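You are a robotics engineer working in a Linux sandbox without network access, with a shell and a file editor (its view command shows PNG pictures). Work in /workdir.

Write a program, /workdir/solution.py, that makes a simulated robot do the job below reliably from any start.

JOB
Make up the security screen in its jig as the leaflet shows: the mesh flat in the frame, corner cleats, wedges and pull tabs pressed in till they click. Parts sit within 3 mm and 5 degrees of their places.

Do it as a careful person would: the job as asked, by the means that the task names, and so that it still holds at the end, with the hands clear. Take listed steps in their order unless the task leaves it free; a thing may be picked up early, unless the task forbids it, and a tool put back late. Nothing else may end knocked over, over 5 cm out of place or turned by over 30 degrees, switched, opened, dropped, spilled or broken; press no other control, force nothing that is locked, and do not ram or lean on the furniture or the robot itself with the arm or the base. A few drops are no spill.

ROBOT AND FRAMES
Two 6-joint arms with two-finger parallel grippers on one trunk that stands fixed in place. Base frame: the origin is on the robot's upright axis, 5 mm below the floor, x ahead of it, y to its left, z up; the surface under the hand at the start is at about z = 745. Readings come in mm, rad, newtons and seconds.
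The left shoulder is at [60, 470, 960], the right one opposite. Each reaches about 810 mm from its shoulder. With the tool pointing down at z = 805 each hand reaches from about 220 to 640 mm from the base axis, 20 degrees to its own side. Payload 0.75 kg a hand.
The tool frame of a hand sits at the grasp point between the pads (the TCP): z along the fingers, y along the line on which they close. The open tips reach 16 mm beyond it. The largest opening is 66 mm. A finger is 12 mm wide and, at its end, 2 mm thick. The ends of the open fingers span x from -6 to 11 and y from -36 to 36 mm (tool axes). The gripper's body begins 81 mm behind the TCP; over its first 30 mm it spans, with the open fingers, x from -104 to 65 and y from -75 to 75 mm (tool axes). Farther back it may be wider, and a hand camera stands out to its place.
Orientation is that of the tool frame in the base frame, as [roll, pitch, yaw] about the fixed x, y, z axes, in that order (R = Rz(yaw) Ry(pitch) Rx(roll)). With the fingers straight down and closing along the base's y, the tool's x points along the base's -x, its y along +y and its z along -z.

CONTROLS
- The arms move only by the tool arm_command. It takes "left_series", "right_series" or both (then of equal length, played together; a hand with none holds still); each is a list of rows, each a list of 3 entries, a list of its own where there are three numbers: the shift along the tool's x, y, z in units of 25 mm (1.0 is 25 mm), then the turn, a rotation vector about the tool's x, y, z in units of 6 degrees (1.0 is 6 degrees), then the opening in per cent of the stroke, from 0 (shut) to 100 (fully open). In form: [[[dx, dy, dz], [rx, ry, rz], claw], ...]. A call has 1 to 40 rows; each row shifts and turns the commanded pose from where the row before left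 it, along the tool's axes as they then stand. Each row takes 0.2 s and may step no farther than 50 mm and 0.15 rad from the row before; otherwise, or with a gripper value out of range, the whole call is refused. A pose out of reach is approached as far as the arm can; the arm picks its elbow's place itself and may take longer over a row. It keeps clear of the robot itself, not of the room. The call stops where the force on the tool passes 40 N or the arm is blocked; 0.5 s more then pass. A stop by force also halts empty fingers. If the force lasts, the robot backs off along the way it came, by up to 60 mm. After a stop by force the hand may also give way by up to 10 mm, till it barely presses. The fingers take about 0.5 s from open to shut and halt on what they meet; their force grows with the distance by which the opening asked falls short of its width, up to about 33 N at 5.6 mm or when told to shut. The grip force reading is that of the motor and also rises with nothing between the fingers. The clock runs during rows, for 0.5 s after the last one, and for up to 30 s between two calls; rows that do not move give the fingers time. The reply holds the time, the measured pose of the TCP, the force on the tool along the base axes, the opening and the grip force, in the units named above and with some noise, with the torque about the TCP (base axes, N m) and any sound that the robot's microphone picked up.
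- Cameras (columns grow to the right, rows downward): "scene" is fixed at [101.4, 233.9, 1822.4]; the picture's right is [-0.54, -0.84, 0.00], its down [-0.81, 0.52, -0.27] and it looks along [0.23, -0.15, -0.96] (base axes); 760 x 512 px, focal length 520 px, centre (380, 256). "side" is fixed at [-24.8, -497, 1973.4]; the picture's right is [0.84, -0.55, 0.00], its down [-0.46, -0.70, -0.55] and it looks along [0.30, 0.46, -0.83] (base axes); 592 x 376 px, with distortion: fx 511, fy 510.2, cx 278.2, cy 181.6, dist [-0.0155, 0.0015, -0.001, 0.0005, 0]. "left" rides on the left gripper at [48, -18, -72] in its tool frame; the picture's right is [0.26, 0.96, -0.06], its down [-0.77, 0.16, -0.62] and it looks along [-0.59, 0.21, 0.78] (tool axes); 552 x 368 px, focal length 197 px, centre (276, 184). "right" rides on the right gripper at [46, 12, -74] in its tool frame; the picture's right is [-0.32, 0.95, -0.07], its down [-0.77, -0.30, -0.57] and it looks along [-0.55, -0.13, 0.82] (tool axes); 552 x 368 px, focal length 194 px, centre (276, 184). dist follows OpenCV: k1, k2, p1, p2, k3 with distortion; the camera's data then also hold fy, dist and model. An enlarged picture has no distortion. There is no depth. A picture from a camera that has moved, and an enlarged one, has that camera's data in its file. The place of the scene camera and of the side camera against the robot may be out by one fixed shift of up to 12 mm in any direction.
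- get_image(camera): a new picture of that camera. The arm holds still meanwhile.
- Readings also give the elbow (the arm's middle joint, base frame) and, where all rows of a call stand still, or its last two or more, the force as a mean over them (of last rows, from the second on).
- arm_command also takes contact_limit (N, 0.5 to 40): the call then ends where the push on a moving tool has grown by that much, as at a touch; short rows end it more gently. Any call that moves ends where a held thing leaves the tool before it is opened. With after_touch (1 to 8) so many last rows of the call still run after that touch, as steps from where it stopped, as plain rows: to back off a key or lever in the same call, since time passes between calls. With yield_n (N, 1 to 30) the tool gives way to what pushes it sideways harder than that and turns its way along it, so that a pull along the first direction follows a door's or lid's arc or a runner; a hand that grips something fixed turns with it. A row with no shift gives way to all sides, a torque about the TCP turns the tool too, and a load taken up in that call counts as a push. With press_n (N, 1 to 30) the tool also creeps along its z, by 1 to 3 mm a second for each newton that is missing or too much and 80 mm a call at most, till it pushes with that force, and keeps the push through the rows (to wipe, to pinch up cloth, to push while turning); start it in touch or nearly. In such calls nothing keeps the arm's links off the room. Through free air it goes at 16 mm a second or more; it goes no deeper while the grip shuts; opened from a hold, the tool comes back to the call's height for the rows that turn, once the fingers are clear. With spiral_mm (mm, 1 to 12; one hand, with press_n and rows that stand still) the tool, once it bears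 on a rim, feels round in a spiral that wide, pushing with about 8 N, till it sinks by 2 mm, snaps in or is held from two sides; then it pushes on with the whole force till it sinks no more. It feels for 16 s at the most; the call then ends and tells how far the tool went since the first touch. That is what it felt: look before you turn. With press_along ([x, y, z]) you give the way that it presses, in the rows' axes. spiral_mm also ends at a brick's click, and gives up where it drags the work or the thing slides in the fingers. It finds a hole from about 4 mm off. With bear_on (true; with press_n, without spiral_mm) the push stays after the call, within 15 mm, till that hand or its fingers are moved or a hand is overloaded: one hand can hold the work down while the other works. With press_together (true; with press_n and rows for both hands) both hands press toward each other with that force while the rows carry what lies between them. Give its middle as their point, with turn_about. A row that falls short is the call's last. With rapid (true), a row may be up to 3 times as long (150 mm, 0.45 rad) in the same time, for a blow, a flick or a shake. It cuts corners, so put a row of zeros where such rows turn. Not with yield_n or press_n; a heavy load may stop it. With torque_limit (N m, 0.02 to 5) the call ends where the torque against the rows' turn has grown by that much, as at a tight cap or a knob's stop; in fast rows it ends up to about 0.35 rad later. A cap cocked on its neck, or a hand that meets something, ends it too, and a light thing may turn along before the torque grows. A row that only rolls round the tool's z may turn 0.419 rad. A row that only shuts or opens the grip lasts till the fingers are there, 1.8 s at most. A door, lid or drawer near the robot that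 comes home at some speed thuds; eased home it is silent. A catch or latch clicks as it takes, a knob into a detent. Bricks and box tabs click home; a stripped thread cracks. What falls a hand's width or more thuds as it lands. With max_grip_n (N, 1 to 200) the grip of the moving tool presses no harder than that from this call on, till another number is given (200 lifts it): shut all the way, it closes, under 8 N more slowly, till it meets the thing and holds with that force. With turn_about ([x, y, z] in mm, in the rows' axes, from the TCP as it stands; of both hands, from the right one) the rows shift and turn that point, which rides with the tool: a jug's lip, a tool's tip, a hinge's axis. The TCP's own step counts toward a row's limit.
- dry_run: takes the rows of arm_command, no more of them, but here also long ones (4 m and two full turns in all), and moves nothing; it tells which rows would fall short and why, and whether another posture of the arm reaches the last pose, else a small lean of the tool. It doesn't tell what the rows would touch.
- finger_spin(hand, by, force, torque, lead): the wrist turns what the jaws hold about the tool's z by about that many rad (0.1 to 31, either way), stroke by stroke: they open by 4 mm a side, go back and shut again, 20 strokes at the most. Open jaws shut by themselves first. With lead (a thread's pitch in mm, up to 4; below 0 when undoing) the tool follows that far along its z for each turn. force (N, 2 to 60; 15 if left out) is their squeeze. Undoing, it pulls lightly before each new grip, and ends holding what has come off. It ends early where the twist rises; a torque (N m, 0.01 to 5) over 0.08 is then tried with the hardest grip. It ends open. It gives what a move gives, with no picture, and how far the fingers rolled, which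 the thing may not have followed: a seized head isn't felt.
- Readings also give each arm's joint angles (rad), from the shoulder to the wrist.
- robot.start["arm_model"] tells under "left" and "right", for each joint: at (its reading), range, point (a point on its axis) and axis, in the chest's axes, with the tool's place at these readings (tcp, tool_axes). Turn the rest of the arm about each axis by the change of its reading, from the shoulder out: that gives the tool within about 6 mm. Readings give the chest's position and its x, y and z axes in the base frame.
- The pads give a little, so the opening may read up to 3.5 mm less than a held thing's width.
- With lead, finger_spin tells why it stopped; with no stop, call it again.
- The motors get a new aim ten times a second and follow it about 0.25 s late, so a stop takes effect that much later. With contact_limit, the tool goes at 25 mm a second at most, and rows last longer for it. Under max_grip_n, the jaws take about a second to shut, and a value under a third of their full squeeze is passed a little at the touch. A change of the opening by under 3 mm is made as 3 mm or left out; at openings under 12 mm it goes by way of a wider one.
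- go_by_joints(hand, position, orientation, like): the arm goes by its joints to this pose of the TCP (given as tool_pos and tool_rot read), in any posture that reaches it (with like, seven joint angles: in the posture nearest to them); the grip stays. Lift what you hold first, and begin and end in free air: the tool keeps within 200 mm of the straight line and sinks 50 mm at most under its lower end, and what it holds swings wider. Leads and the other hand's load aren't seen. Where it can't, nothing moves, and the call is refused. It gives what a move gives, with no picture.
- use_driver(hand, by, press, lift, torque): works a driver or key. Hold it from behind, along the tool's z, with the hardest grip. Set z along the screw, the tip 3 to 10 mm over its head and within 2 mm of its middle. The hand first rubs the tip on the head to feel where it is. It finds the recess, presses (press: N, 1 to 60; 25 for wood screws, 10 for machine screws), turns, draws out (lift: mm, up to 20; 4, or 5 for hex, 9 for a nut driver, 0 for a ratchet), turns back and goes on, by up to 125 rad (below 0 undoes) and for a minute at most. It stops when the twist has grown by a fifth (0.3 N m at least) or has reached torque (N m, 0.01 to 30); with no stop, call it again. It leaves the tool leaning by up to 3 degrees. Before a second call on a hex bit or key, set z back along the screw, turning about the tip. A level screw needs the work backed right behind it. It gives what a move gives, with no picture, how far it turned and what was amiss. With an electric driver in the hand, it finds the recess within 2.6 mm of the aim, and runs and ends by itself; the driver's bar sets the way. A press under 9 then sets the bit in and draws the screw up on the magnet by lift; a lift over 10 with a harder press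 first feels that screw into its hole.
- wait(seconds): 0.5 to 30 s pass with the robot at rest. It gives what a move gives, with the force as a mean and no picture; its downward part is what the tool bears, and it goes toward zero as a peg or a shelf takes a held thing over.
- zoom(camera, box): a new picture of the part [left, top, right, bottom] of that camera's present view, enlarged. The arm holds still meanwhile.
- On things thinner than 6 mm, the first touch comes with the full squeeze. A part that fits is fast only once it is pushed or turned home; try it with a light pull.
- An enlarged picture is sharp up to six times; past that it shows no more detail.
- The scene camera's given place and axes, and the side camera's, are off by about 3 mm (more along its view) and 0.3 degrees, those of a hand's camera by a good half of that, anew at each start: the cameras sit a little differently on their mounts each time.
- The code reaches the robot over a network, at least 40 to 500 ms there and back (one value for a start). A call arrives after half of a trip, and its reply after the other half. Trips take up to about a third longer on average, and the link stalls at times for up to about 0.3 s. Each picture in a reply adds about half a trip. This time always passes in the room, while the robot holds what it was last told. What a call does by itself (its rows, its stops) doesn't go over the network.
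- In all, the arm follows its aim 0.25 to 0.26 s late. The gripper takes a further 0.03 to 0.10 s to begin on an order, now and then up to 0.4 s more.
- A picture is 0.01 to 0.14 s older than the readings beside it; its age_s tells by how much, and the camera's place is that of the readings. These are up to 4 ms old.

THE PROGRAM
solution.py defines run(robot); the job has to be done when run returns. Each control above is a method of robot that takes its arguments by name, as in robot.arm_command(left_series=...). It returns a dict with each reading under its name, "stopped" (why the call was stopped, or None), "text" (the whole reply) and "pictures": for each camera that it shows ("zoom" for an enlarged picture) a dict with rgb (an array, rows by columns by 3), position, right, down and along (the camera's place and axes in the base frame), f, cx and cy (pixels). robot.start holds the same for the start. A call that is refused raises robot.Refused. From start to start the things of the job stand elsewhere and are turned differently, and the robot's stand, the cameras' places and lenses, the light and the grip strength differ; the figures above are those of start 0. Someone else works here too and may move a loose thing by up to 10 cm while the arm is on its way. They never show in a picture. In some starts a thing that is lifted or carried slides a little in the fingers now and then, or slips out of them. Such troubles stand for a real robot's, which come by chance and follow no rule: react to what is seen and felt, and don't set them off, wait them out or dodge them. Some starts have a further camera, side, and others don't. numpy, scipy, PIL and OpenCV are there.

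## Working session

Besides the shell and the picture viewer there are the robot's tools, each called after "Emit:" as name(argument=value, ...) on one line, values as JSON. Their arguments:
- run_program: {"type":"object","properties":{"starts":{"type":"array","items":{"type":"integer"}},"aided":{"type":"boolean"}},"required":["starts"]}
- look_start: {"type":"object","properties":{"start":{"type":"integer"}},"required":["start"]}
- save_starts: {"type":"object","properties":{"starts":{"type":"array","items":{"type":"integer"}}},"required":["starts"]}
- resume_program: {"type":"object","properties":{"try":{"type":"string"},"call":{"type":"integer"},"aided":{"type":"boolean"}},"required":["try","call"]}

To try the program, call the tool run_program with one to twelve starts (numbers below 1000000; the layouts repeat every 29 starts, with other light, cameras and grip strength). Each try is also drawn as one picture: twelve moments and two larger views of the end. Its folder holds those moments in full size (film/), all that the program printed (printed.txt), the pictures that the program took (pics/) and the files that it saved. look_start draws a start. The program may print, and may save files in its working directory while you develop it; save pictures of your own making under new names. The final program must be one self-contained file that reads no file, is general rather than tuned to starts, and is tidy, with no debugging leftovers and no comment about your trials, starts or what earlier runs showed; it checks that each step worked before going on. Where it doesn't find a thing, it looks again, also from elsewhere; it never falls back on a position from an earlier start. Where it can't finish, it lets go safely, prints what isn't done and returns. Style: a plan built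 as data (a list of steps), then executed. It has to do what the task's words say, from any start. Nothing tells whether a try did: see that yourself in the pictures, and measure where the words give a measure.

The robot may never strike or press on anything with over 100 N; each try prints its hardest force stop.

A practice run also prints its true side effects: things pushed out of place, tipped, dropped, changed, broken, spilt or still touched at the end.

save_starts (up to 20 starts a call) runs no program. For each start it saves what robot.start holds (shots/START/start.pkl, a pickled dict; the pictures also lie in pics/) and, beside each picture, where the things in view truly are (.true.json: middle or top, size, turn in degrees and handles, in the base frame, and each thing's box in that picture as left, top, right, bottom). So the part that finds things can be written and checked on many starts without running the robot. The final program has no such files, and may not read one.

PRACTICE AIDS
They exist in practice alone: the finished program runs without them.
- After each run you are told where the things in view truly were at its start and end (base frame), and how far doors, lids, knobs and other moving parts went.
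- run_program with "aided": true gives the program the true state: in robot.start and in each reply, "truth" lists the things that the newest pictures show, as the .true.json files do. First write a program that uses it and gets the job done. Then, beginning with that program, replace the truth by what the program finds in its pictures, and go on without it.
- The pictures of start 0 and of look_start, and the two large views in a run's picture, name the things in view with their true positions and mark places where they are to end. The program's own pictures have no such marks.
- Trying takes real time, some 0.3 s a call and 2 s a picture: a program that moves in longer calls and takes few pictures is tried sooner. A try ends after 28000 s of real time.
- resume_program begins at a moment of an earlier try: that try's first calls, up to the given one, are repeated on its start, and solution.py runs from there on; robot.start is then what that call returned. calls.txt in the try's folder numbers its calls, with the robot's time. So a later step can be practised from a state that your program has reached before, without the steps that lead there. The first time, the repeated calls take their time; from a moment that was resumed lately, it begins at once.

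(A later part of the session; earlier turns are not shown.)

```bash
cd /workdir && cat src/d_bench.py; wc runs/039_start33*/printed.txt; ls runs/*/log.pkl 2>/dev/null | wc -l; cat dev/rec.py | head -60
```

```text
# ---------------------------------------------------------------- what lies on the bench

# faces: the ways a part can lie, the usual ones first; tint: the weights of log colour that make it stand out.
Kind = namedtuple('Kind', 'name shape outline count symmetric tint faces rare_faces')
YELLOWISH, GREENISH, LIGHT, DIM = (1.0, 0.3, -0.9), (-1.3, 1.4, -0.25), (0.3, 0.3, 0.3), (-0.35, -0.2, -0.05)
TABLE_HEIGHT, OVERHANG = 742.0, 25.0
CERTAIN, SURE, LIKELY = 1.3, 1.05, 0.75
UNDRAWN = {'board': 1.0, 'mesh': 0.62}  # These don't look like their drawings, so their likeness is taken for granted.
HALF_TURN = turn(np.pi * Z)


def rolled(*angles):
    return [turn(angle * DEG * X) for angle in angles]


def trapezium(length, width, mitre=0.0):
    x, y = length / 2, width / 2
    return np.array([(-x, -y), (x, -y), (x - mitre, y), (mitre - x, y), (-x, -y)])


def part_kinds(scale):
    """The kinds of loose things, the large ones first."""
    angle = np.array([(-24, -24), (24, -24), (24, -9), (-9, -9), (-9, 24), (-24, 24), (-24, -24)])
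    flat, toppled, anyhow = (rolled(0), []), (rolled(0), rolled(180, 90, -90)), (rolled(0, 49, 90, 180), [])
    rows = (('board', board_solids(), trapezium(140, 156), 1, True, YELLOWISH, *flat),
            ('mesh', mesh_solids(), trapezium(178, 118), 1, True, DIM, *flat),
            ('long bar', bar_solids(FRAME_LONG, False), trapezium(239, 36, 36), 2, False, GREENISH, *toppled),
            ('short bar', bar_solids(FRAME_SHORT, True), trapezium(179, 36, 36), 2, False, GREENISH, *toppled),
            ('long wedge', wedge_solids(103.5, 92), trapezium(207, 16), 2, True, DIM, *anyhow),
            ('short wedge', wedge_solids(57, 56.4), trapezium(114, 16), 2, True, DIM, *anyhow),
            ('cleat', cleat_solids(), angle, 4, False, LIGHT, *toppled),
            ('tab', tab_solids(), trapezium(28, 28), 2, True, DIM, rolled(90, 0), []))
    return {name: Kind(name, Shape(solids, scale), outline * scale, *rest) for name, solids, outline, *rest in rows}


class Thing:
    """A loose thing, with the covariance of its pose about its middle and how well its model fitted the picture."""

    def __init__(self, kind, pose, doubt, merit=SURE):
        self.kind, self.pose, self.doubt, self.merit = kind, pose, doubt, merit
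        self.clicked = self.seated = self.unclear = self.handled = False

    @property
    def body(self):
        return Body(self.kind.shape, self.pose)

    @property
    def middle(self):
        return apply(self.pose, self.kind.shape.middle)


def corners_of(body):
    return apply(body.pose, body.shape.corners)


def lying(shape, face, x, y, yaw, floor):
    """The pose of a shape that lies on the given face, with its middle above (x, y)."""
    pose = turn(yaw * Z) @ face @ shift(-shape.middle)
    return shift(x, y, floor - apply(pose, shape.corners)[:, 2].min()) @ pose


class Plan:
    """A picture as seen from straight above, for finding outlines."""
    STEP, CORNER, SIZE = 2.5, np.array([100.0, -800.0]), (340, 640)
    PLACES = np.moveaxis(np.indices(SIZE), 0, -1) * STEP + CORNER

    def __init__(self, view, beyond_table):
        self.view, self.height = view, TABLE_HEIGHT + 10
        pixels = view.project(np.dstack([self.PLACES, np.full(self.SIZE, self.height)]))[0]
        tones = cv2.GaussianBlur(np.log(sample(view.rgb, pixels) + 20), (0, 0), 0.9)
        reach = np.min([np.linalg.norm(self.PLACES - point[:2], axis=2) for point in SHOULDERS.values()], 0)
        self.shown = view.shows(pixels) & ~beyond_table
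        self.free = self.shown & (reach < 780) & (np.abs(self.PLACES - (600, 30)) < (405, 660)).all(2)
        self.contrast = cv2.morphologyEx(tones, cv2.MORPH_GRADIENT, np.ones((3, 3))).max(2)
        self.even = self.free & (self.contrast < 0.12)
        self.cast = np.median(tones[self.even], axis=0) if self.even.any() else np.zeros(3, np.float32)
        self.tones, self.ground = tones - self.cast, np.full(self.SIZE, -0.08, np.float32)
        self.change, self.changed = np.zeros(self.SIZE, np.float32), np.zeros(self.SIZE, bool)
        self.murky = np.zeros(self.SIZE, bool)  # Where dark parts show only as a change.

    @classmethod
    def cells(cls, points):
        return np.round((points[..., :2] - cls.CORNER) / cls.STEP).astype(np.int32)

    @classmethod
    def area(cls, points):
        """The cells within the hull of the points."""
        mask = np.zeros(cls.SIZE, np.uint8)
        return cv2.fillConvexPoly(mask, cv2.convexHull(cls.cells(points)[:, ::-1]), 1).astype(bool)

    @classmethod
    def read(cls, grid, points):
        return grid[tuple(np.moveaxis(np.clip(cls.cells(points), 0, np.subtract(cls.SIZE, 1)), -1, 0))]

    def lifted(self, place, height):
        """Where a thing that shows at this place of the plan really is, if it is that high."""
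        eye = self.view.pose[:3, 3]
        return eye[:2] + (place - eye[:2]) * (eye[2] - height) / (eye[2] - self.height)

    def beyond_table(self):
        """The cells too far outside the hull of the even patches that have the table's colour for a part to jut over."""
        count, labels = cv2.connectedComponents(cv2.erode(np.uint8(self.even), np.ones((7, 7))))
        grey = [k for k in range(1, count) if np.ptp(np.median(self.tones[labels == k], axis=0)) < 0.18]
        table = self.area(self.PLACES[np.isin(labels, grey)])
        return cv2.distanceTransform(np.uint8(~table), cv2.DIST_L2, 5) * self.STEP > 13 + OVERHANG

    def compare(self, earlier):
        """Marks the cells around which things look otherwise than in an earlier plan."""
        change = self.tones - earlier.tones
        change -= np.median(change[self.free], axis=0)
        self.change = np.abs(change - cv2.blur(np.clip(change, -0.05, 0.05), (61, 61))).mean(2)
        self.changed = cv2.blur(np.float32(self.change > 0.08), (11, 11)) > 0.1

    def cover(self, body, but=False):
        """Rules out what the body hides."""
        eye, corners = self.view.pose[:3, 3], corners_of(body)
        stretch = (eye[2] - self.height) / np.maximum(eye[2] - corners[:, 2:], 20)
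        self.free &= ~self.area(eye + (corners - eye) * stretch) | but

    def note(self, thing):
        """Takes in a known thing.  Wedges lie on the board, and a dropped part may lie on the mesh or the frame."""
        if thing.kind.name == 'board':
            self.ground[self.area(corners_of(thing.body))] = -0.4
        elif thing.merit >= SURE or thing.seated:
            self.cover(thing.body, self.changed & (thing.seated or thing.kind.name == 'mesh'))

    def outlines(self, corners, tint, count, yaws, where=True, rims=False):
        """The best (score, place, yaw) at which a line through the corners shows, with the tint to its left.

        With rims, the tint may also be in the line alone.
        """
        slope = np.array(np.gradient(np.maximum(self.tones @ np.float32(tint), self.ground)))
        slope = np.where(self.murky & (tint == DIM), np.gradient(np.maximum(self.change, 0.05)), slope)
        slope *= self.shown / np.sqrt((slope ** 2).sum(0) + 0.02 ** 2)
        radius = np.linalg.norm(corners, axis=1).max()
        rim = int(radius / self.STEP) + 3
        slope = np.pad(slope, ((0, 0), (rim, rim), (rim, rim)))
        best, angles = np.zeros(self.SIZE, np.float32), np.zeros(self.SIZE)
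        for yaw in np.arange(*yaws, 3.5 / radius):
            turned, sides = np.asarray(corners) @ turn(yaw * Z)[:2, :2].T, []
            for a, b in zip(turned, turned[1:]):
                inward = np.float32(unit(b - a)[::-1] * (-1, 1))
                field = inward[0] * slope[0] + inward[1] * slope[1]
                if rims:
                    field = np.maximum(field, -0.8 * np.roll(field, -np.round(1.6 * inward).astype(int), (0, 1)))
                points = np.linspace(a, b, 4 + int(np.linalg.norm(b - a) / 22))[1:-1] - inward
                cells = np.round(points / self.STEP).astype(int) + rim
                sides.append(sum(field[i:i + self.SIZE[0], j:j + self.SIZE[1]] for i, j in cells) / len(cells))
            score = 0.6 * sum(sides) / len(sides) + 0.4 * np.minimum.reduce(sides)
            angles[score > best] = yaw
            best = np.maximum(best, score)
        best, found = (best + 0.2 * self.changed) * self.free * where, []
        for _ in range(count):
            cell = np.unravel_index(best.argmax(), self.SIZE)
            found.append((best[cell], self.PLACES[cell], angles[cell]))
            best[np.linalg.norm(self.PLACES - self.PLACES[cell], axis=2) < 15] = 0
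        return found


def overlap(*things):
    """The share of the smaller of two things' footprints that lies within the other."""
    first, second = (Plan.area(corners_of(thing.body)) for thing in things)
    return (first & second).sum() / max(min(first.sum(), second.sum()), 1)


class Bench:
    """The jig and the things around it, as the scene camera shows them."""

    def __init__(self, robot):
        self.robot = robot
        self.things, self.lost, self.vain_searches = [], [], Counter()
        self.fixtures = {f'trunk {k}': Body(Shape([solid]), np.eye(4)) for k, solid in enumerate(trunk_solids())}
        self.overview = self.latest = self.earlier = self.scale = self.kinds = self.footprints = None
        self.beyond_table = np.zeros(Plan.SIZE, bool)

    @property
    def jig(self):
        return self.fixtures['jig'].pose

    def bodies(self, *but):
        return [*self.fixtures.values(), *(thing.body for thing in self.things if thing not in but)]

    def of_kind(self, name):
        return [thing for thing in self.things if thing.kind.name == name]

    def loose(self, name):
        return [thing for thing in self.of_kind(name) if not thing.seated]

    def on_jig(self, point):
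        return (np.abs(apply(inv(self.jig), point)) < self.fixtures['jig'].shape.high)[:2].all()

    def from_edge(self, point):
        """How far the point is from the edge of the table."""
        return Plan.STEP * Plan.read(cv2.distanceTransform(np.uint8(~self.beyond_table), cv2.DIST_L2, 5), point) - OVERHANG

    def in_board(self, kind, pose):
        """Whether this is the pose of a wedge that stands in a groove of the board."""
        places = [inv(board.pose) @ pose for board in self.of_kind('board') if 'wedge' in kind.name]
        return any(place[2, 2] > 0.97 and abs(wrap(4 * heading(place))) < 4 * 8 * DEG
                   and np.abs(place[:2, 3]).max() < 86 * self.scale for place in places)

    def lose(self, thing):
        self.things.remove(thing)
        self.lost.append(thing)

    def start_over(self, wanted):
        """After a vain search, forgets the doubtful parts: one of them may have been taken for the wanted one."""
        self.vain_searches[wanted] += 1
        self.things = [thing for thing in self.things if thing.seated or thing.merit >= CERTAIN or thing.kind.name in UNDRAWN]

    def times_lost(self, thing):
        return sum(other.kind is thing.kind and np.linalg.norm(other.middle - thing.middle) < 10 for other in self.lost)

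    def prepared(self, view, kind, point):
        return view.woven(point) if kind.name == 'mesh' else view

    def look(self):
        self.overview = View(self.robot.get_image(camera='scene')['pictures']['scene'])
        return Plan(self.overview, self.beyond_table)

    def close_up(self, point, radius):
        view = self.overview
        pixel, depth = view.project(point)
        half = view.size * np.clip(view.focal * (radius + 15) / depth / view.size[1], 1 / 12, 1 / 2)
        pixel = np.clip(pixel, half, view.size - half)
        box = np.clip(np.r_[pixel - half, pixel + half], 0, np.tile(view.size, 2))
        return View(self.robot.zoom(camera='scene', box=box.tolist())['pictures']['zoom'])

    def find_jig(self):
        """Finds the jig, whose apparent size gives the size of all parts, and the leaflet behind it."""
        plan, trials = self.look(), []
        for scale in (0.94, 0.98, 1.02, 1.06):
            trials.append((*plan.outlines(trapezium(280, 220) * scale, YELLOWISH, 1, (0, np.pi))[0], scale))
        _, place, yaw, scale = max(trials, key=lambda trial: trial[0])
        pose = shift(*place, TABLE_HEIGHT + PLATE * scale) @ turn((yaw - np.pi) * Z)
        view = self.close_up(pose[:3, 3], 185)
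        eye = view.pose[:3, 3]
        for size in (5.0, 1.0):
            ray = np.r_[unit(pose[:3, 3] - eye), 0, 0, 0] * 5 * size
            doubt = doubt_of(size, (0.02, 0.02, 0.3 * size)) + np.outer(ray, ray)
            found = match([(view, [])], [Body(Shape(jig_solids(), scale), pose)], pose[:3, 3], doubt)
            pose = found.motion @ pose
            ratio = (eye[2] - TABLE_HEIGHT) / (eye[2] - pose[2, 3] + PLATE * scale)
            pose[:3, 3], scale = eye + ratio * (pose[:3, 3] - eye), scale * ratio
        if found.share < 0.35:
            raise Trouble('the jig is not to be seen')
        self.scale, self.kinds, self.beyond_table = scale, part_kinds(scale), plan.beyond_table()
        self.fixtures['jig'] = Body(Shape(jig_solids(), scale), pose)

        behind = (plan.PLACES - pose[:2, 3]) @ pose[:2, :2]
        where = (np.abs(behind[..., 0]) < 250) & (behind[..., 1] > 110) & (behind[..., 1] < 330)
        lower_edge = [(x, 0) for x in (-215, -100, 0, 100, 215)]
        score, place, yaw = plan.outlines(lower_edge, LIGHT, 1, (-120 * DEG, -60 * DEG), where)[0]
        if score > 0.2:
            self.fixtures['leaflet'] = Body(Shape(leaflet_solids()), shift(*place, TABLE_HEIGHT) @ turn(yaw * Z))

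    def floor_under(self, points, *but):
        bodies = [body for body in self.bodies(*but) if body is not self.fixtures.get('leaflet')]
        return heights_under(points, bodies, TABLE_HEIGHT)

    def free_places(self, thing, face):
        """Poses in which the thing could lie firmly on the table or on the work, and how awkward they are."""
        shape, jig = thing.kind.shape, self.fixtures['jig']
        worktop, work, heights = Plan.area(self.footprints), Plan.area(corners_of(jig)), np.full(Plan.SIZE, TABLE_HEIGHT)
        heights[work] = self.floor_under(Plan.PLACES[work], thing)
        for body in self.bodies(thing, *(other for other in self.things if other.seated)):
            if body is not jig:
                heights[Plan.area(corners_of(body))] = np.inf
        explained = cv2.dilate(np.uint8(work | Plan.area(corners_of(thing.body))), np.ones((13, 13)))
        strange = cv2.dilate(np.uint8(self.latest.contrast > 0.2) * (1 - explained), np.ones((7, 7)))
        points = shape.points[np.argsort(shape.rank)[:60]]
        spread = apply(lying(shape, face, 0, 0, 0, 0), points)[:, :2]
        ends = np.c_[spread > 0.4 * spread.max(0), spread < 0.4 * spread.min(0)]
        found = []
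        for level in (0, PLATE, PLATE + STOP_HEIGHT, PLATE + BAR_HEIGHT):
            floor = TABLE_HEIGHT + level * self.scale
            room = cv2.distanceTransform(np.uint8(heights < floor + 1), cv2.DIST_L2, 3) * Plan.STEP * worktop
            middles = Plan.PLACES[::6, ::6][((room > 10) & (work | (level == 0)))[::6, ::6]]
            poses = np.array([lying(shape, face, 0, 0, yaw * DEG, floor) for yaw in range(0, 360, 10)])
            poses = (np.array([shift(x, y, 0) for x, y in middles]).reshape(-1, 1, 4, 4) @ poses).reshape(-1, 4, 4)
            outline = points @ poses[:, :2, :3].transpose(0, 2, 1) + poses[:, None, :2, 3]
            least, borne = Plan.read(room, outline).min(1), Plan.read(heights, outline) > floor - 1
            hidden = (level > 0) * (0.5 + 9 * thing.unclear) + 3 * (level > PLATE + STOP_HEIGHT and thing.kind.tint == DIM)
            costs = (np.linalg.norm(poses[:, :2, 3] - self.jig[:2, 3], axis=1) / 1500 + hidden
                     + 2 * np.maximum(1 - least / 40, 0) ** 2 + 0.8 * (1 - borne.mean(1))
                     + 6 * Plan.read(strange, outline).any(1))
            firm = (least > 8) & (borne @ ends).all(1)
            found.append((poses[firm], costs[firm]))
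        return (np.concatenate(column) for column in zip(*found))

    def support(self, kind, face, place, yaw):
        """The height of what a thing at this place would lie on, and whether it would lie level."""
        shape = kind.shape
        if kind.name == 'board':
            return TABLE_HEIGHT, True
        if kind.name == 'mesh':
            return TABLE_HEIGHT + REST_HEIGHT, True
        pose = lying(shape, face, *place, yaw, TABLE_HEIGHT)
        if self.in_board(kind, pose):
            return TABLE_HEIGHT + BOARD_FLOOR * self.scale, True
        low, floor, high = np.percentile(self.floor_under(apply(pose, shape.points[shape.rank < 0.1])), (20, 75, 92))
        return floor, high - low < 1

    def examine(self, plan, kind, place, yaw, faces):
        """Takes a closer look at an outline; gives the thing in the pose that fits best."""
        shape, trials, sight, view = kind.shape, [], None, None
        for face in faces:
            floor, level = self.support(kind, face, place, yaw)
            lean = 1.0 if level else 4.0
            x, y = plan.lifted(place, floor + 0.7 * np.ptp(apply(face, shape.corners)[:, 2]))
            if not view:
                sight = self.close_up([x, y, floor], shape.radius) if plan.view is self.overview else plan.view
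                view = self.prepared(sight, kind, [x, y, floor])
                view.glaring = kind.tint == GREENISH and plan.read(cv2.blur(plan.tones, (7, 7)), place).mean() > -0.3
            ways = 4 if shape.radius < 45 or kind.name == 'board' else 2
            for way in range(ways // 2 if kind.symmetric and abs(face[2, 2]) > 0.99 else ways):
                pose = lying(shape, face, x, y, yaw + way * 2 * np.pi / ways, floor)
                axes = turn(heading(pose) * Z)
                roll = 4.0 if kind.name == 'tab' else 0.5 * lean ** 2
                slack = 9.0 if kind.name in UNDRAWN else 4.0
                doubt = doubt_of((slack, slack, 0.2 * lean ** 2), (roll, 0.1 * lean ** 2, 220 / shape.radius), axes)
                found = match([(view, self.bodies())], [Body(shape, pose)], apply(pose, shape.middle), doubt)
                doubt = doubt_of((1.5 * lean, 1.5 * lean, lean), (2 * roll + 2, lean, 50 / shape.radius), axes)
                thing = Thing(kind, found.motion @ pose, doubt)
                like = UNDRAWN.get(kind.name) or likeness(sight, thing.body, self.bodies(), TABLE_HEIGHT, plan.cast)
                thing.merit = min(like + found.share, 5 * like) * ~Plan.read(self.beyond_table, thing.middle)
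                thing.unclear = kind.tint == DIM and (not level or self.on_jig(thing.middle))
                trials.append((like + found.share / 2 + 0.02 * (face is kind.faces[0]), thing))
            if level and floor > TABLE_HEIGHT + 1 and trials[0][1].merit > SURE:
                break
        return max(trials, key=lambda trial: trial[0])[1]

    def missing(self, kind):
        return len(self.of_kind(kind.name)) < kind.count

    def candidates(self, plan, kind, where):
        """Adds the missing things of this kind that the plan shows beyond doubt; gives the doubtful ones."""
        for thing in self.things:
            plan.note(thing)
        doubtful, yaws = [], (0, np.pi * (2 - kind.symmetric))
        for score, place, yaw in plan.outlines(kind.outline, kind.tint, 12, yaws, where, kind.name not in UNDRAWN):
            if score > 0.4 and self.missing(kind) and plan.read(plan.free, place):
                thing = self.examine(plan, kind, place, yaw, kind.faces)
                if thing.merit < LIKELY and score > 0.7 and kind.rare_faces:
                    thing = self.examine(plan, kind, place, yaw, kind.faces + kind.rare_faces)
                telling = np.clip(score - 0.78, 0, 0.17) * (thing.unclear and plan.read(plan.murky, place))
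                thing.merit += min(score, 1) - 0.8 + 5 * telling - 0.1 * self.times_lost(thing)
                if thing.merit >= (SURE if kind.name in UNDRAWN else CERTAIN):
                    self.things.append(thing)
                    plan.note(thing)
                elif thing.merit > LIKELY - 0.1 * self.vain_searches[kind.name]:
                    doubtful.append(thing)
        return doubtful

    def fill_in(self, doubtful):
        """Takes the best of the doubtful things for those that are missing, unless another part lies there."""
        for thing in sorted(doubtful, key=lambda thing: -thing.merit - thing.kind.shape.radius / 200):
            rivals = [other for other in self.things if not (other.seated or {thing.kind.name, other.kind.name} & {*UNDRAWN})]
            if self.missing(thing.kind) and all(overlap(thing, other) < 0.4 for other in rivals):
                self.things.append(thing)

    def find(self, plan, wanted, elsewhere=False):
        """Looks for the wanted kind all over the plan, and for other missing things in the given cells."""
        doubtful = [thing for thing in self.loose(wanted) if thing.merit < SURE]
        self.things = [thing for thing in self.things if thing not in doubtful]
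        for kind in self.kinds.values():
            where = kind.name == wanted or elsewhere
            found = self.candidates(plan, kind, where) if self.missing(kind) and np.any(where) else []
            if kind.name in UNDRAWN:
                self.fill_in(found)
            else:
                doubtful += found
        self.fill_in(doubtful)

    def mesh_on_frame(self, margin=0.0):
        """The pose of the mesh against the frame, taken to lie half sunk into its recess; None if it isn't there."""
        shape, pose = self.kinds['mesh'].shape, self.jig @ shift((BAR_LEDGE + BAR_HEIGHT) / 2 * self.scale * Z)
        view = self.close_up(pose[:3, 3], shape.radius + margin)
        pose, share = match_weave(view, Body(shape, pose))
        frame = [thing.body for thing in self.things if thing.seated]
        if share < 0.33 or not frame:
            return None
        sights = [(view, [Body(shape, pose), self.fixtures['jig']])]
        return inv(match(sights, frame, self.jig[:3, 3], doubt_of((1.5, 1.5, 0.01), (0.01, 0.01, 0.5))).motion) @ pose

    def survey(self, wanted, anew):
        """Looks for the wanted kind, and for other things where something has changed since the last look anew.

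        Things on the jig are left as they are known, as the hands have seen them better.
        """
        def holds_good(thing):
            moved = plan.changed[Plan.area(corners_of(thing.body))].mean() > 0.1
            return self.on_jig(thing.middle) or not moved and (thing.merit >= SURE or thing.kind.name != wanted)

        plan, work = self.look(), Plan.area(corners_of(self.fixtures['jig']))
        plan.compare(self.latest or plan)
        self.things, self.latest = list(filter(holds_good, self.things)), plan
        plan.compare(self.earlier or plan)
        plan.murky = work & (not anew)
        boards = set(self.of_kind('board'))
        if 'leaflet' in self.fixtures:
            plan.cover(self.fixtures['leaflet'])
        if wanted == 'mesh' and not self.of_kind('mesh'):
            pose = self.mesh_on_frame()
            self.things += [Thing(self.kinds['mesh'], pose, doubt_of(2, 1))] * (pose is not None)
        self.find(plan, wanted, not self.earlier or plan.changed)
        for board in set(self.of_kind('board')) - boards:
            self.things.remove(board)
            self.things.append(self.examine(plan, board.kind, board.middle[:2], heading(board.pose), rolled(0)))
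        if anew or not self.earlier:
            self.earlier = plan
        for mesh in self.of_kind('mesh'):
            under = shift(*mesh.middle[:2], TABLE_HEIGHT) @ turn(heading(mesh.pose) * Z)
            self.fixtures.setdefault('rest', Body(Shape(rest_solids()), under))
        if self.footprints is None:
            self.footprints = np.vstack([corners_of(self.fixtures['jig']), *(corners_of(t.body) for t in self.things)])


 1  5 23 runs/039_start337/printed.txt
 1  5 23 runs/039_start338/printed.txt
 2 10 46 total
30
import pickle,traceback,time
CAP=1400
SIDE=open('side.bin','w+b')
class Lazy:
    def __init__(s,b): SIDE.seek(0,2); s.a,s.n=SIDE.tell(),len(b); SIDE.write(b.tobytes())
    def __reduce__(s): SIDE.seek(s.a); return np.frombuffer,(SIDE.read(s.n),'u1')
_run=run; _match=match; LOG=[]
SHAPES={}; LASTPIC=[0]; _vi=View.__init__; _wo=View.woven
def vinit(s,*a,**k): _vi(s,*a,**k); s.n=LASTPIC[0]; s.wov=None
def woven(s,*a): v=_wo(s,*a); v.wov=a; return v
View.__init__=vinit; View.woven=woven; _si=Shape.__init__
def sinit(s,solids,scale=1.0): _si(s,solids,scale); s.key=len(SHAPES); SHAPES[s.key]=([tuple(x) for x in solids],scale)
Shape.__init__=sinit; LOG.append(('shapes',SHAPES))
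def match(sights,bodies,pivot,doubt):
    m=_match(sights,bodies,pivot,doubt); t=twist_between(np.eye(4),m.motion,pivot); B=lambda bs:[(b.shape.key,b.pose.astype('f4')) for b in bs]
    who=[f.name for f in traceback.extract_stack()[:-1] if f.name not in('new','<genexpr>')]
    LOG.append(('match','.'.join(who[-2:]),m.share,m.count,t,([(v.n,v.wov,v.pose.copy(),B(o)) for v,o in sights],B(bodies),np.array(pivot),doubt.copy()),m.score)); return m
class Rec:
    def __init__(s,r): s.r=r; s.start=r.start; s.Refused=r.Refused; s.n=0; LOG.append(('start',s.strip(r.start)))
    def strip(s,r):
        d=dict(r)
        if d.get('pictures'): d['pictures']={k:{a:(Lazy(cv2.imencode('.png',np.asarray(b))[1]) if a=='rgb' else b) for a,b in p.items()} for k,p in d['pictures'].items()}
        return d
    def __getattr__(s,name):
        def call(**k):
            if s.n>CAP: raise SystemExit('call cap')
            s.n+=1; LASTPIC[0]=s.n; who=[f.name for f in traceback.extract_stack()[-10:-1]]
            try: r=getattr(s.r,name)(**k)
            except s.r.Refused as e: LOG.append(('call',s.n,name,k,str(e),who)); raise
            LOG.append(('call',s.n,name,k,s.strip(r),who)); return r
        return call
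def run(robot):
    try: _run(Rec(robot))
    except Exception: print('CRASH',traceback.format_exc(limit=-2)[-420:])
    finally:
        with open('log.pkl','wb') as fh: p=pickle.Pickler(fh); p.fast=True; p.dump(LOG)
        SIDE.truncate(0)

_print=print
def print(*a):
    LOG.append(('note','PRINT '+' '.join(map(str,a))))
    if re.match('CRASH|FAILED|Giving|Not done|The screen',str(a[0])): _print(*a)
```

```bash
cd /workdir && cat src/f_arm.py
```

```text
# ---------------------------------------------------------------- moving an arm

def stride(first, second):
    """The length of a step between two tool poses; a turn counts like the arc of a 330 mm lever."""
    twist = twist_between(first, second)
    return max(np.linalg.norm(twist[:3]), 330 * np.linalg.norm(twist[3:]))


def along_pads(pose):
    """The steepest way up that keeps the pads of a tool in this pose in their planes."""
    return unit(Z - pose[2, 1] * pose[:3, 1])


class Arm:
    """One arm with its gripper and camera.  Poses are the tool's true ones, on the scene camera's map.

    Friction makes each joint trail its command by a lag that depends on the way it last moved; the lags are
    learnt as the arm goes and added to the commands.  The joints are springs, so a force is a further offset.
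    """
    STROKE, READING_SIGNS = 65.9, {'left': (-1, 1, 1, -1, 1, -1), 'right': 1}
    FAST, BRISK, SLOW = 36.0, 15.0, 5.0
    HOOK = np.array([14, 26, 24, 24, 24, 26]) / 1000
    LAG_LIMIT = np.array([25, 55, 55, 60, 45, 35]) / 1000
    STIFFNESS = np.array([100, 260, 200, 25, 100, 18]) * 1000.0

    def __init__(self, robot, side):
        self.robot, self.side = robot, side
        self.joints = self.width = self.force = self.hemmed = None
        self.clicks, self.knocks, self.adrift = 0, 0, True
        self.note(robot.start)
        self.aim, self.opening = chain(side, self.joints)[0], self.STROKE
        self.calibration = Calibration(side, inv(self.aim) @ View(robot.start['pictures'][side]).told)
        self.lags = np.array([[-5, -30, -13, -2, -3, -5], [5, -5, -2, 2, 3, 5]]) / 1000
        self.ways = np.zeros(6)
        self.load = self.load_in_tool = self.load_width = None

    def note(self, reply):
        """Takes in the readings; gives the reason if the robot stopped."""
        pose = shift(reply[f'{self.side}_tool_pos'])
        pose[:3, :3] = Rotation.from_euler('xyz', reply[f'{self.side}_tool_rot']).as_matrix()
        self.joints, self.width = joints_of(self.side, pose), reply[f'{self.side}_grip_width']
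        self.force = reply[f'{self.side}_force']
        self.clicks += bool(re.search('heard.*(snap|click)', reply['text']))
        self.adrift |= 'out of reach' in reply['text']
        self.hemmed = "the robot's body" in reply['text']
        return reply['stopped']

    @property
    def pose(self):
        return self.calibration.tool(self.joints)

    @property
    def tip(self):
        return apply(self.pose, TIP)

    @property
    def fingers(self):
        return Body(finger_shape(round(2 * self.width) / 2), self.pose)

    def joints_for(self, pose):
        return np.clip(self.calibration.joints(pose), JOINT_LOW, JOINT_HIGH)

    def check_reach(self, pose, tolerance):
        if stride(self.calibration.tool(self.joints_for(pose)), pose) > tolerance:
            raise Trouble(f'the {self.side} arm does not reach that far')

    def give(self, force):
        """The offsets of the joints' commands that make the fingertips push with this force."""
        pose, rates = chain(self.side, self.joints)
        return rates.T @ np.r_[force, np.cross(pose[:3, :3] @ TIP, force)] / self.STIFFNESS

    def lose_aim(self):
        self.aim, self.adrift = chain(self.side, self.joints + self.lags.mean(0))[0], True

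    def anchor(self):
        """Restates the commanded pose, which a stop leaves unknown.  The tool has to be in free air."""
        if self.adrift:
            self.lose_aim()
            angles = Rotation.from_matrix(self.aim[:3, :3]).as_euler('xyz')
            posture = np.insert(self.joints * self.READING_SIGNS[self.side], 2, 0)
            with contextlib.suppress(self.robot.Refused):
                self.adrift = bool(self.note(self.robot.go_by_joints(
                    hand=self.side, position=self.aim[:3, 3].tolist(), orientation=angles.tolist(), like=posture.tolist())))

    def send(self, aims, touching=False):
        """Commands these poses in turn; tells whether all went through.  Only an intended touch may stop them."""
        rows, claw = [], float(np.clip(100 * self.opening / self.STROKE, 0, 100))
        for aim in aims:
            count = int(stride(self.aim, aim) / 48) + 1
            for step in [twist_between(self.aim, aim) / count] * count:
                row, self.aim = inv(self.aim) @ twisted(self.aim, step), twisted(self.aim, step)
                rows.append([(row[:3, 3] / 25).tolist(), (rotvec(row) / (6 * DEG)).tolist(), claw])
        for first in range(0, len(rows), 40):
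            stop = self.note(self.robot.arm_command(**{f'{self.side}_series': rows[first:first + 40]})) or ''
            if stop:
                self.lose_aim()
            if self.load and ('left the tool' in stop or self.width < max(self.load_width - 4, 0.3)):
                thing, self.load = self.load, None
                raise Lost(thing, 'slipped out of the fingers')
            if stop and not touching and 'left the tool' not in stop:
                self.knocks += 1
                raise Trouble(f'the {self.side} arm was {stop.split(";")[0]}')
            if stop:
                return False
        return True

    def follow(self, *legs, force=np.zeros(3), touching=False):
        """Goes straight in joint space along legs of (joints, mm a row)."""
        start, aims, give = self.joints, [], self.give(force)
        for end, pace in legs:
            poses = [chain(self.side, joints)[0] for joints in np.linspace(start, end, 5)]
            count = max(1, round(4 * max(map(stride, poses, poses[1:])) / pace))
            for joints in np.linspace(start, end, count + 1)[1:]:
                self.ways = np.clip(self.ways + (end - start) / count / 0.0015, -1, 1)
                lag = self.lags.mean(0) + self.ways * (self.lags[1] - self.lags[0]) / 2
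                aims.append(chain(self.side, joints + lag + give)[0])
            start = end
        return self.send(aims, touching)

    def arrive(self, pose, legs=()):
        """Comes down on the pose through free air with every joint on the move, and learns the lags from it."""
        goal = self.joints_for(pose)
        back = self.joints_for(shift(14 * Z) @ pose) - goal
        rising = (back < 0.004).astype(int)
        hook = goal + (1 - 2 * rising) * np.maximum(np.abs(back), self.HOOK)
        self.anchor()
        self.follow(*legs, (hook, self.BRISK), (hook, self.BRISK), (goal, 9.0))
        miss = goal - self.joints
        if np.abs(miss).max() > 0.08 or self.force[2] > 11:
            self.knocks, self.adrift = self.knocks + 1, True
            raise Trouble(f'the {self.side} arm did not get where it was sent')
        if not self.adrift:
            change = np.clip(miss, -0.015, 0.015) * np.where(rising == [[0], [1]], 0.6, 0.2)
            self.lags = np.clip(self.lags + change, -self.LAG_LIMIT, self.LAG_LIMIT)
            self.adrift = (np.abs(self.lags) == self.LAG_LIMIT).any()

    def settle(self, pose, points, tolerance):
        """Repeats the arrival until these points of the tool frame lie within the tolerance, which widens."""
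        self.check_reach(pose, 8.0)
        for attempt in range(16):
            if (apart(self.pose, pose, points) < np.multiply(tolerance, 1.14 ** attempt)).all():
                return
            self.arrive(pose)
        raise Trouble(f'the {self.side} arm does not come to rest where it should')

    def glide(self, step, pace=SLOW):
        """Shifts the tool in a straight line; it may touch things on the way."""
        count = int(np.linalg.norm(step) / 25) + 1
        legs = [(self.joints_for(shift(step * (k + 1) / count) @ self.pose), pace) for k in range(count)]
        return self.follow(*legs, touching=True)

    def stand_off(self):
        """Gets the hand away from the robot's plinth, where most moves would be held back."""
        for step in ((12, 0, 3), (15, 0, 12), (20, 0, 20)):
            if plinth_room(self.side, self.joints[None])[0] < 1 or self.hemmed:
                self.glide(np.array(step))

    def rise(self):
        self.glide(32 * along_pads(self.pose), 8.0)

    def sink(self, depth, up=Z):
        """Lowers the fingertips by this much, or till they bear lightly on something."""
        height = self.tip[2] - depth
        going = self.glide(-depth * up / up[2])
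        for _ in range(2):
            if going and self.tip[2] > height + 1.0 and self.force[2] < 9:
                going = self.send([shift(max(height - self.tip[2], -2.5) * Z) @ self.aim], touching=True)

    def press(self, most):
        """Bears down ever harder, up to about this force or till something clicks, and lets off again."""
        start, give, clicks, tip = joints_of(self.side, self.aim), self.give(-Z), self.clicks, self.tip
        for force in np.linspace(0, most, int(np.ceil(most / 6)) + 1)[1:]:
            if not self.send([chain(self.side, start + (force - less) * give)[0] for less in (2.5, 0)], touching=True):
                return self.clicks > clicks
            if self.clicks > clicks or np.linalg.norm(self.tip - tip) > 9:
                break
        self.send([chain(self.side, start + share * force * give)[0] for share in (0.6, 0.3, 0)], touching=True)
        return self.clicks > clicks

    def drag(self, pose, load, most=8.0):
        """Takes the tool to the pose while it bears on something, pulling as much as friction asks, up to the most."""
        goal, pull = apply(pose, TIP), np.zeros(3)
        way = unit((goal - self.tip) * (1, 1, 0))
        for _ in range(10 + int(np.linalg.norm(goal - self.tip) / 8)):
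            tip, left = self.tip, twist_between(self.pose, pose, self.tip) * (1, 1, 0, 1, 1, 1)
            step = left * min(1, 15 / max(np.linalg.norm(left[:3]), 1))
            joints = self.joints_for(twisted(self.pose, step, tip))
            if not self.follow((joints, self.SLOW), force=pull - load * Z, touching=True):
                return
            short = (tip + step[:3] - self.tip) * (1, 1, 0)
            pull += unit(short) * min(0.5 + 0.2 * np.linalg.norm(short), 1.5) * most / 8
            if (goal - self.tip) @ way < 0.4 or np.linalg.norm(pull) > most or abs(goal - self.tip)[2] > 9:
                break
        self.follow((self.joints, self.SLOW), force=-load * Z, touching=True)

    def grip(self, opening):
        self.opening = opening
        self.send([self.aim] * 2)

    def lift(self, thing, in_tool, width):
        self.load, self.load_in_tool, self.load_width = thing, in_tool, width
        thing.merit, thing.unclear, thing.handled = max(thing.merit, SURE), False, True
        self.glide(35 * Z, 9.0)

    def release(self):
        """Eases off, opens the fingers and lifts them clear."""
        if self.load:
            self.load.pose, self.load = self.pose @ self.load_in_tool, None
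        self.opening = max(self.width + 8, 21 * (self.width > 3))
        self.follow(*[(self.joints, self.SLOW)] * 2, touching=True)
        self.rise()

    def sweep(self, poses, openings):
        for pose, self.opening in zip(poses, openings):
            self.follow((self.joints_for(pose), 9.0))

    def picture(self):
        view = View(self.robot.get_image(camera=self.side)['pictures'][self.side])
        self.joints = joints_of(self.side, view.told @ inv(self.calibration.mount))
        view.pose = self.camera(self.calibration.values)
        self.calibration.wander(self.pose[:3, 3])
        return view

    def camera(self, values):
        return self.calibration.camera(self.joints, values)

    def learn_fingers(self, view):
        """Finds the camera's place on the gripper from how it sees the fingers."""
        tips, roots = (Body(finger_shape(self.width, FINGER_SECTIONS[k:k + 2]), np.eye(4)) for k in (0, 1))
        self.calibration.learn(view, self.calibration.camera_in_tool, TIP, [tips], [roots], doubt_of(0.5, 0.2))
```

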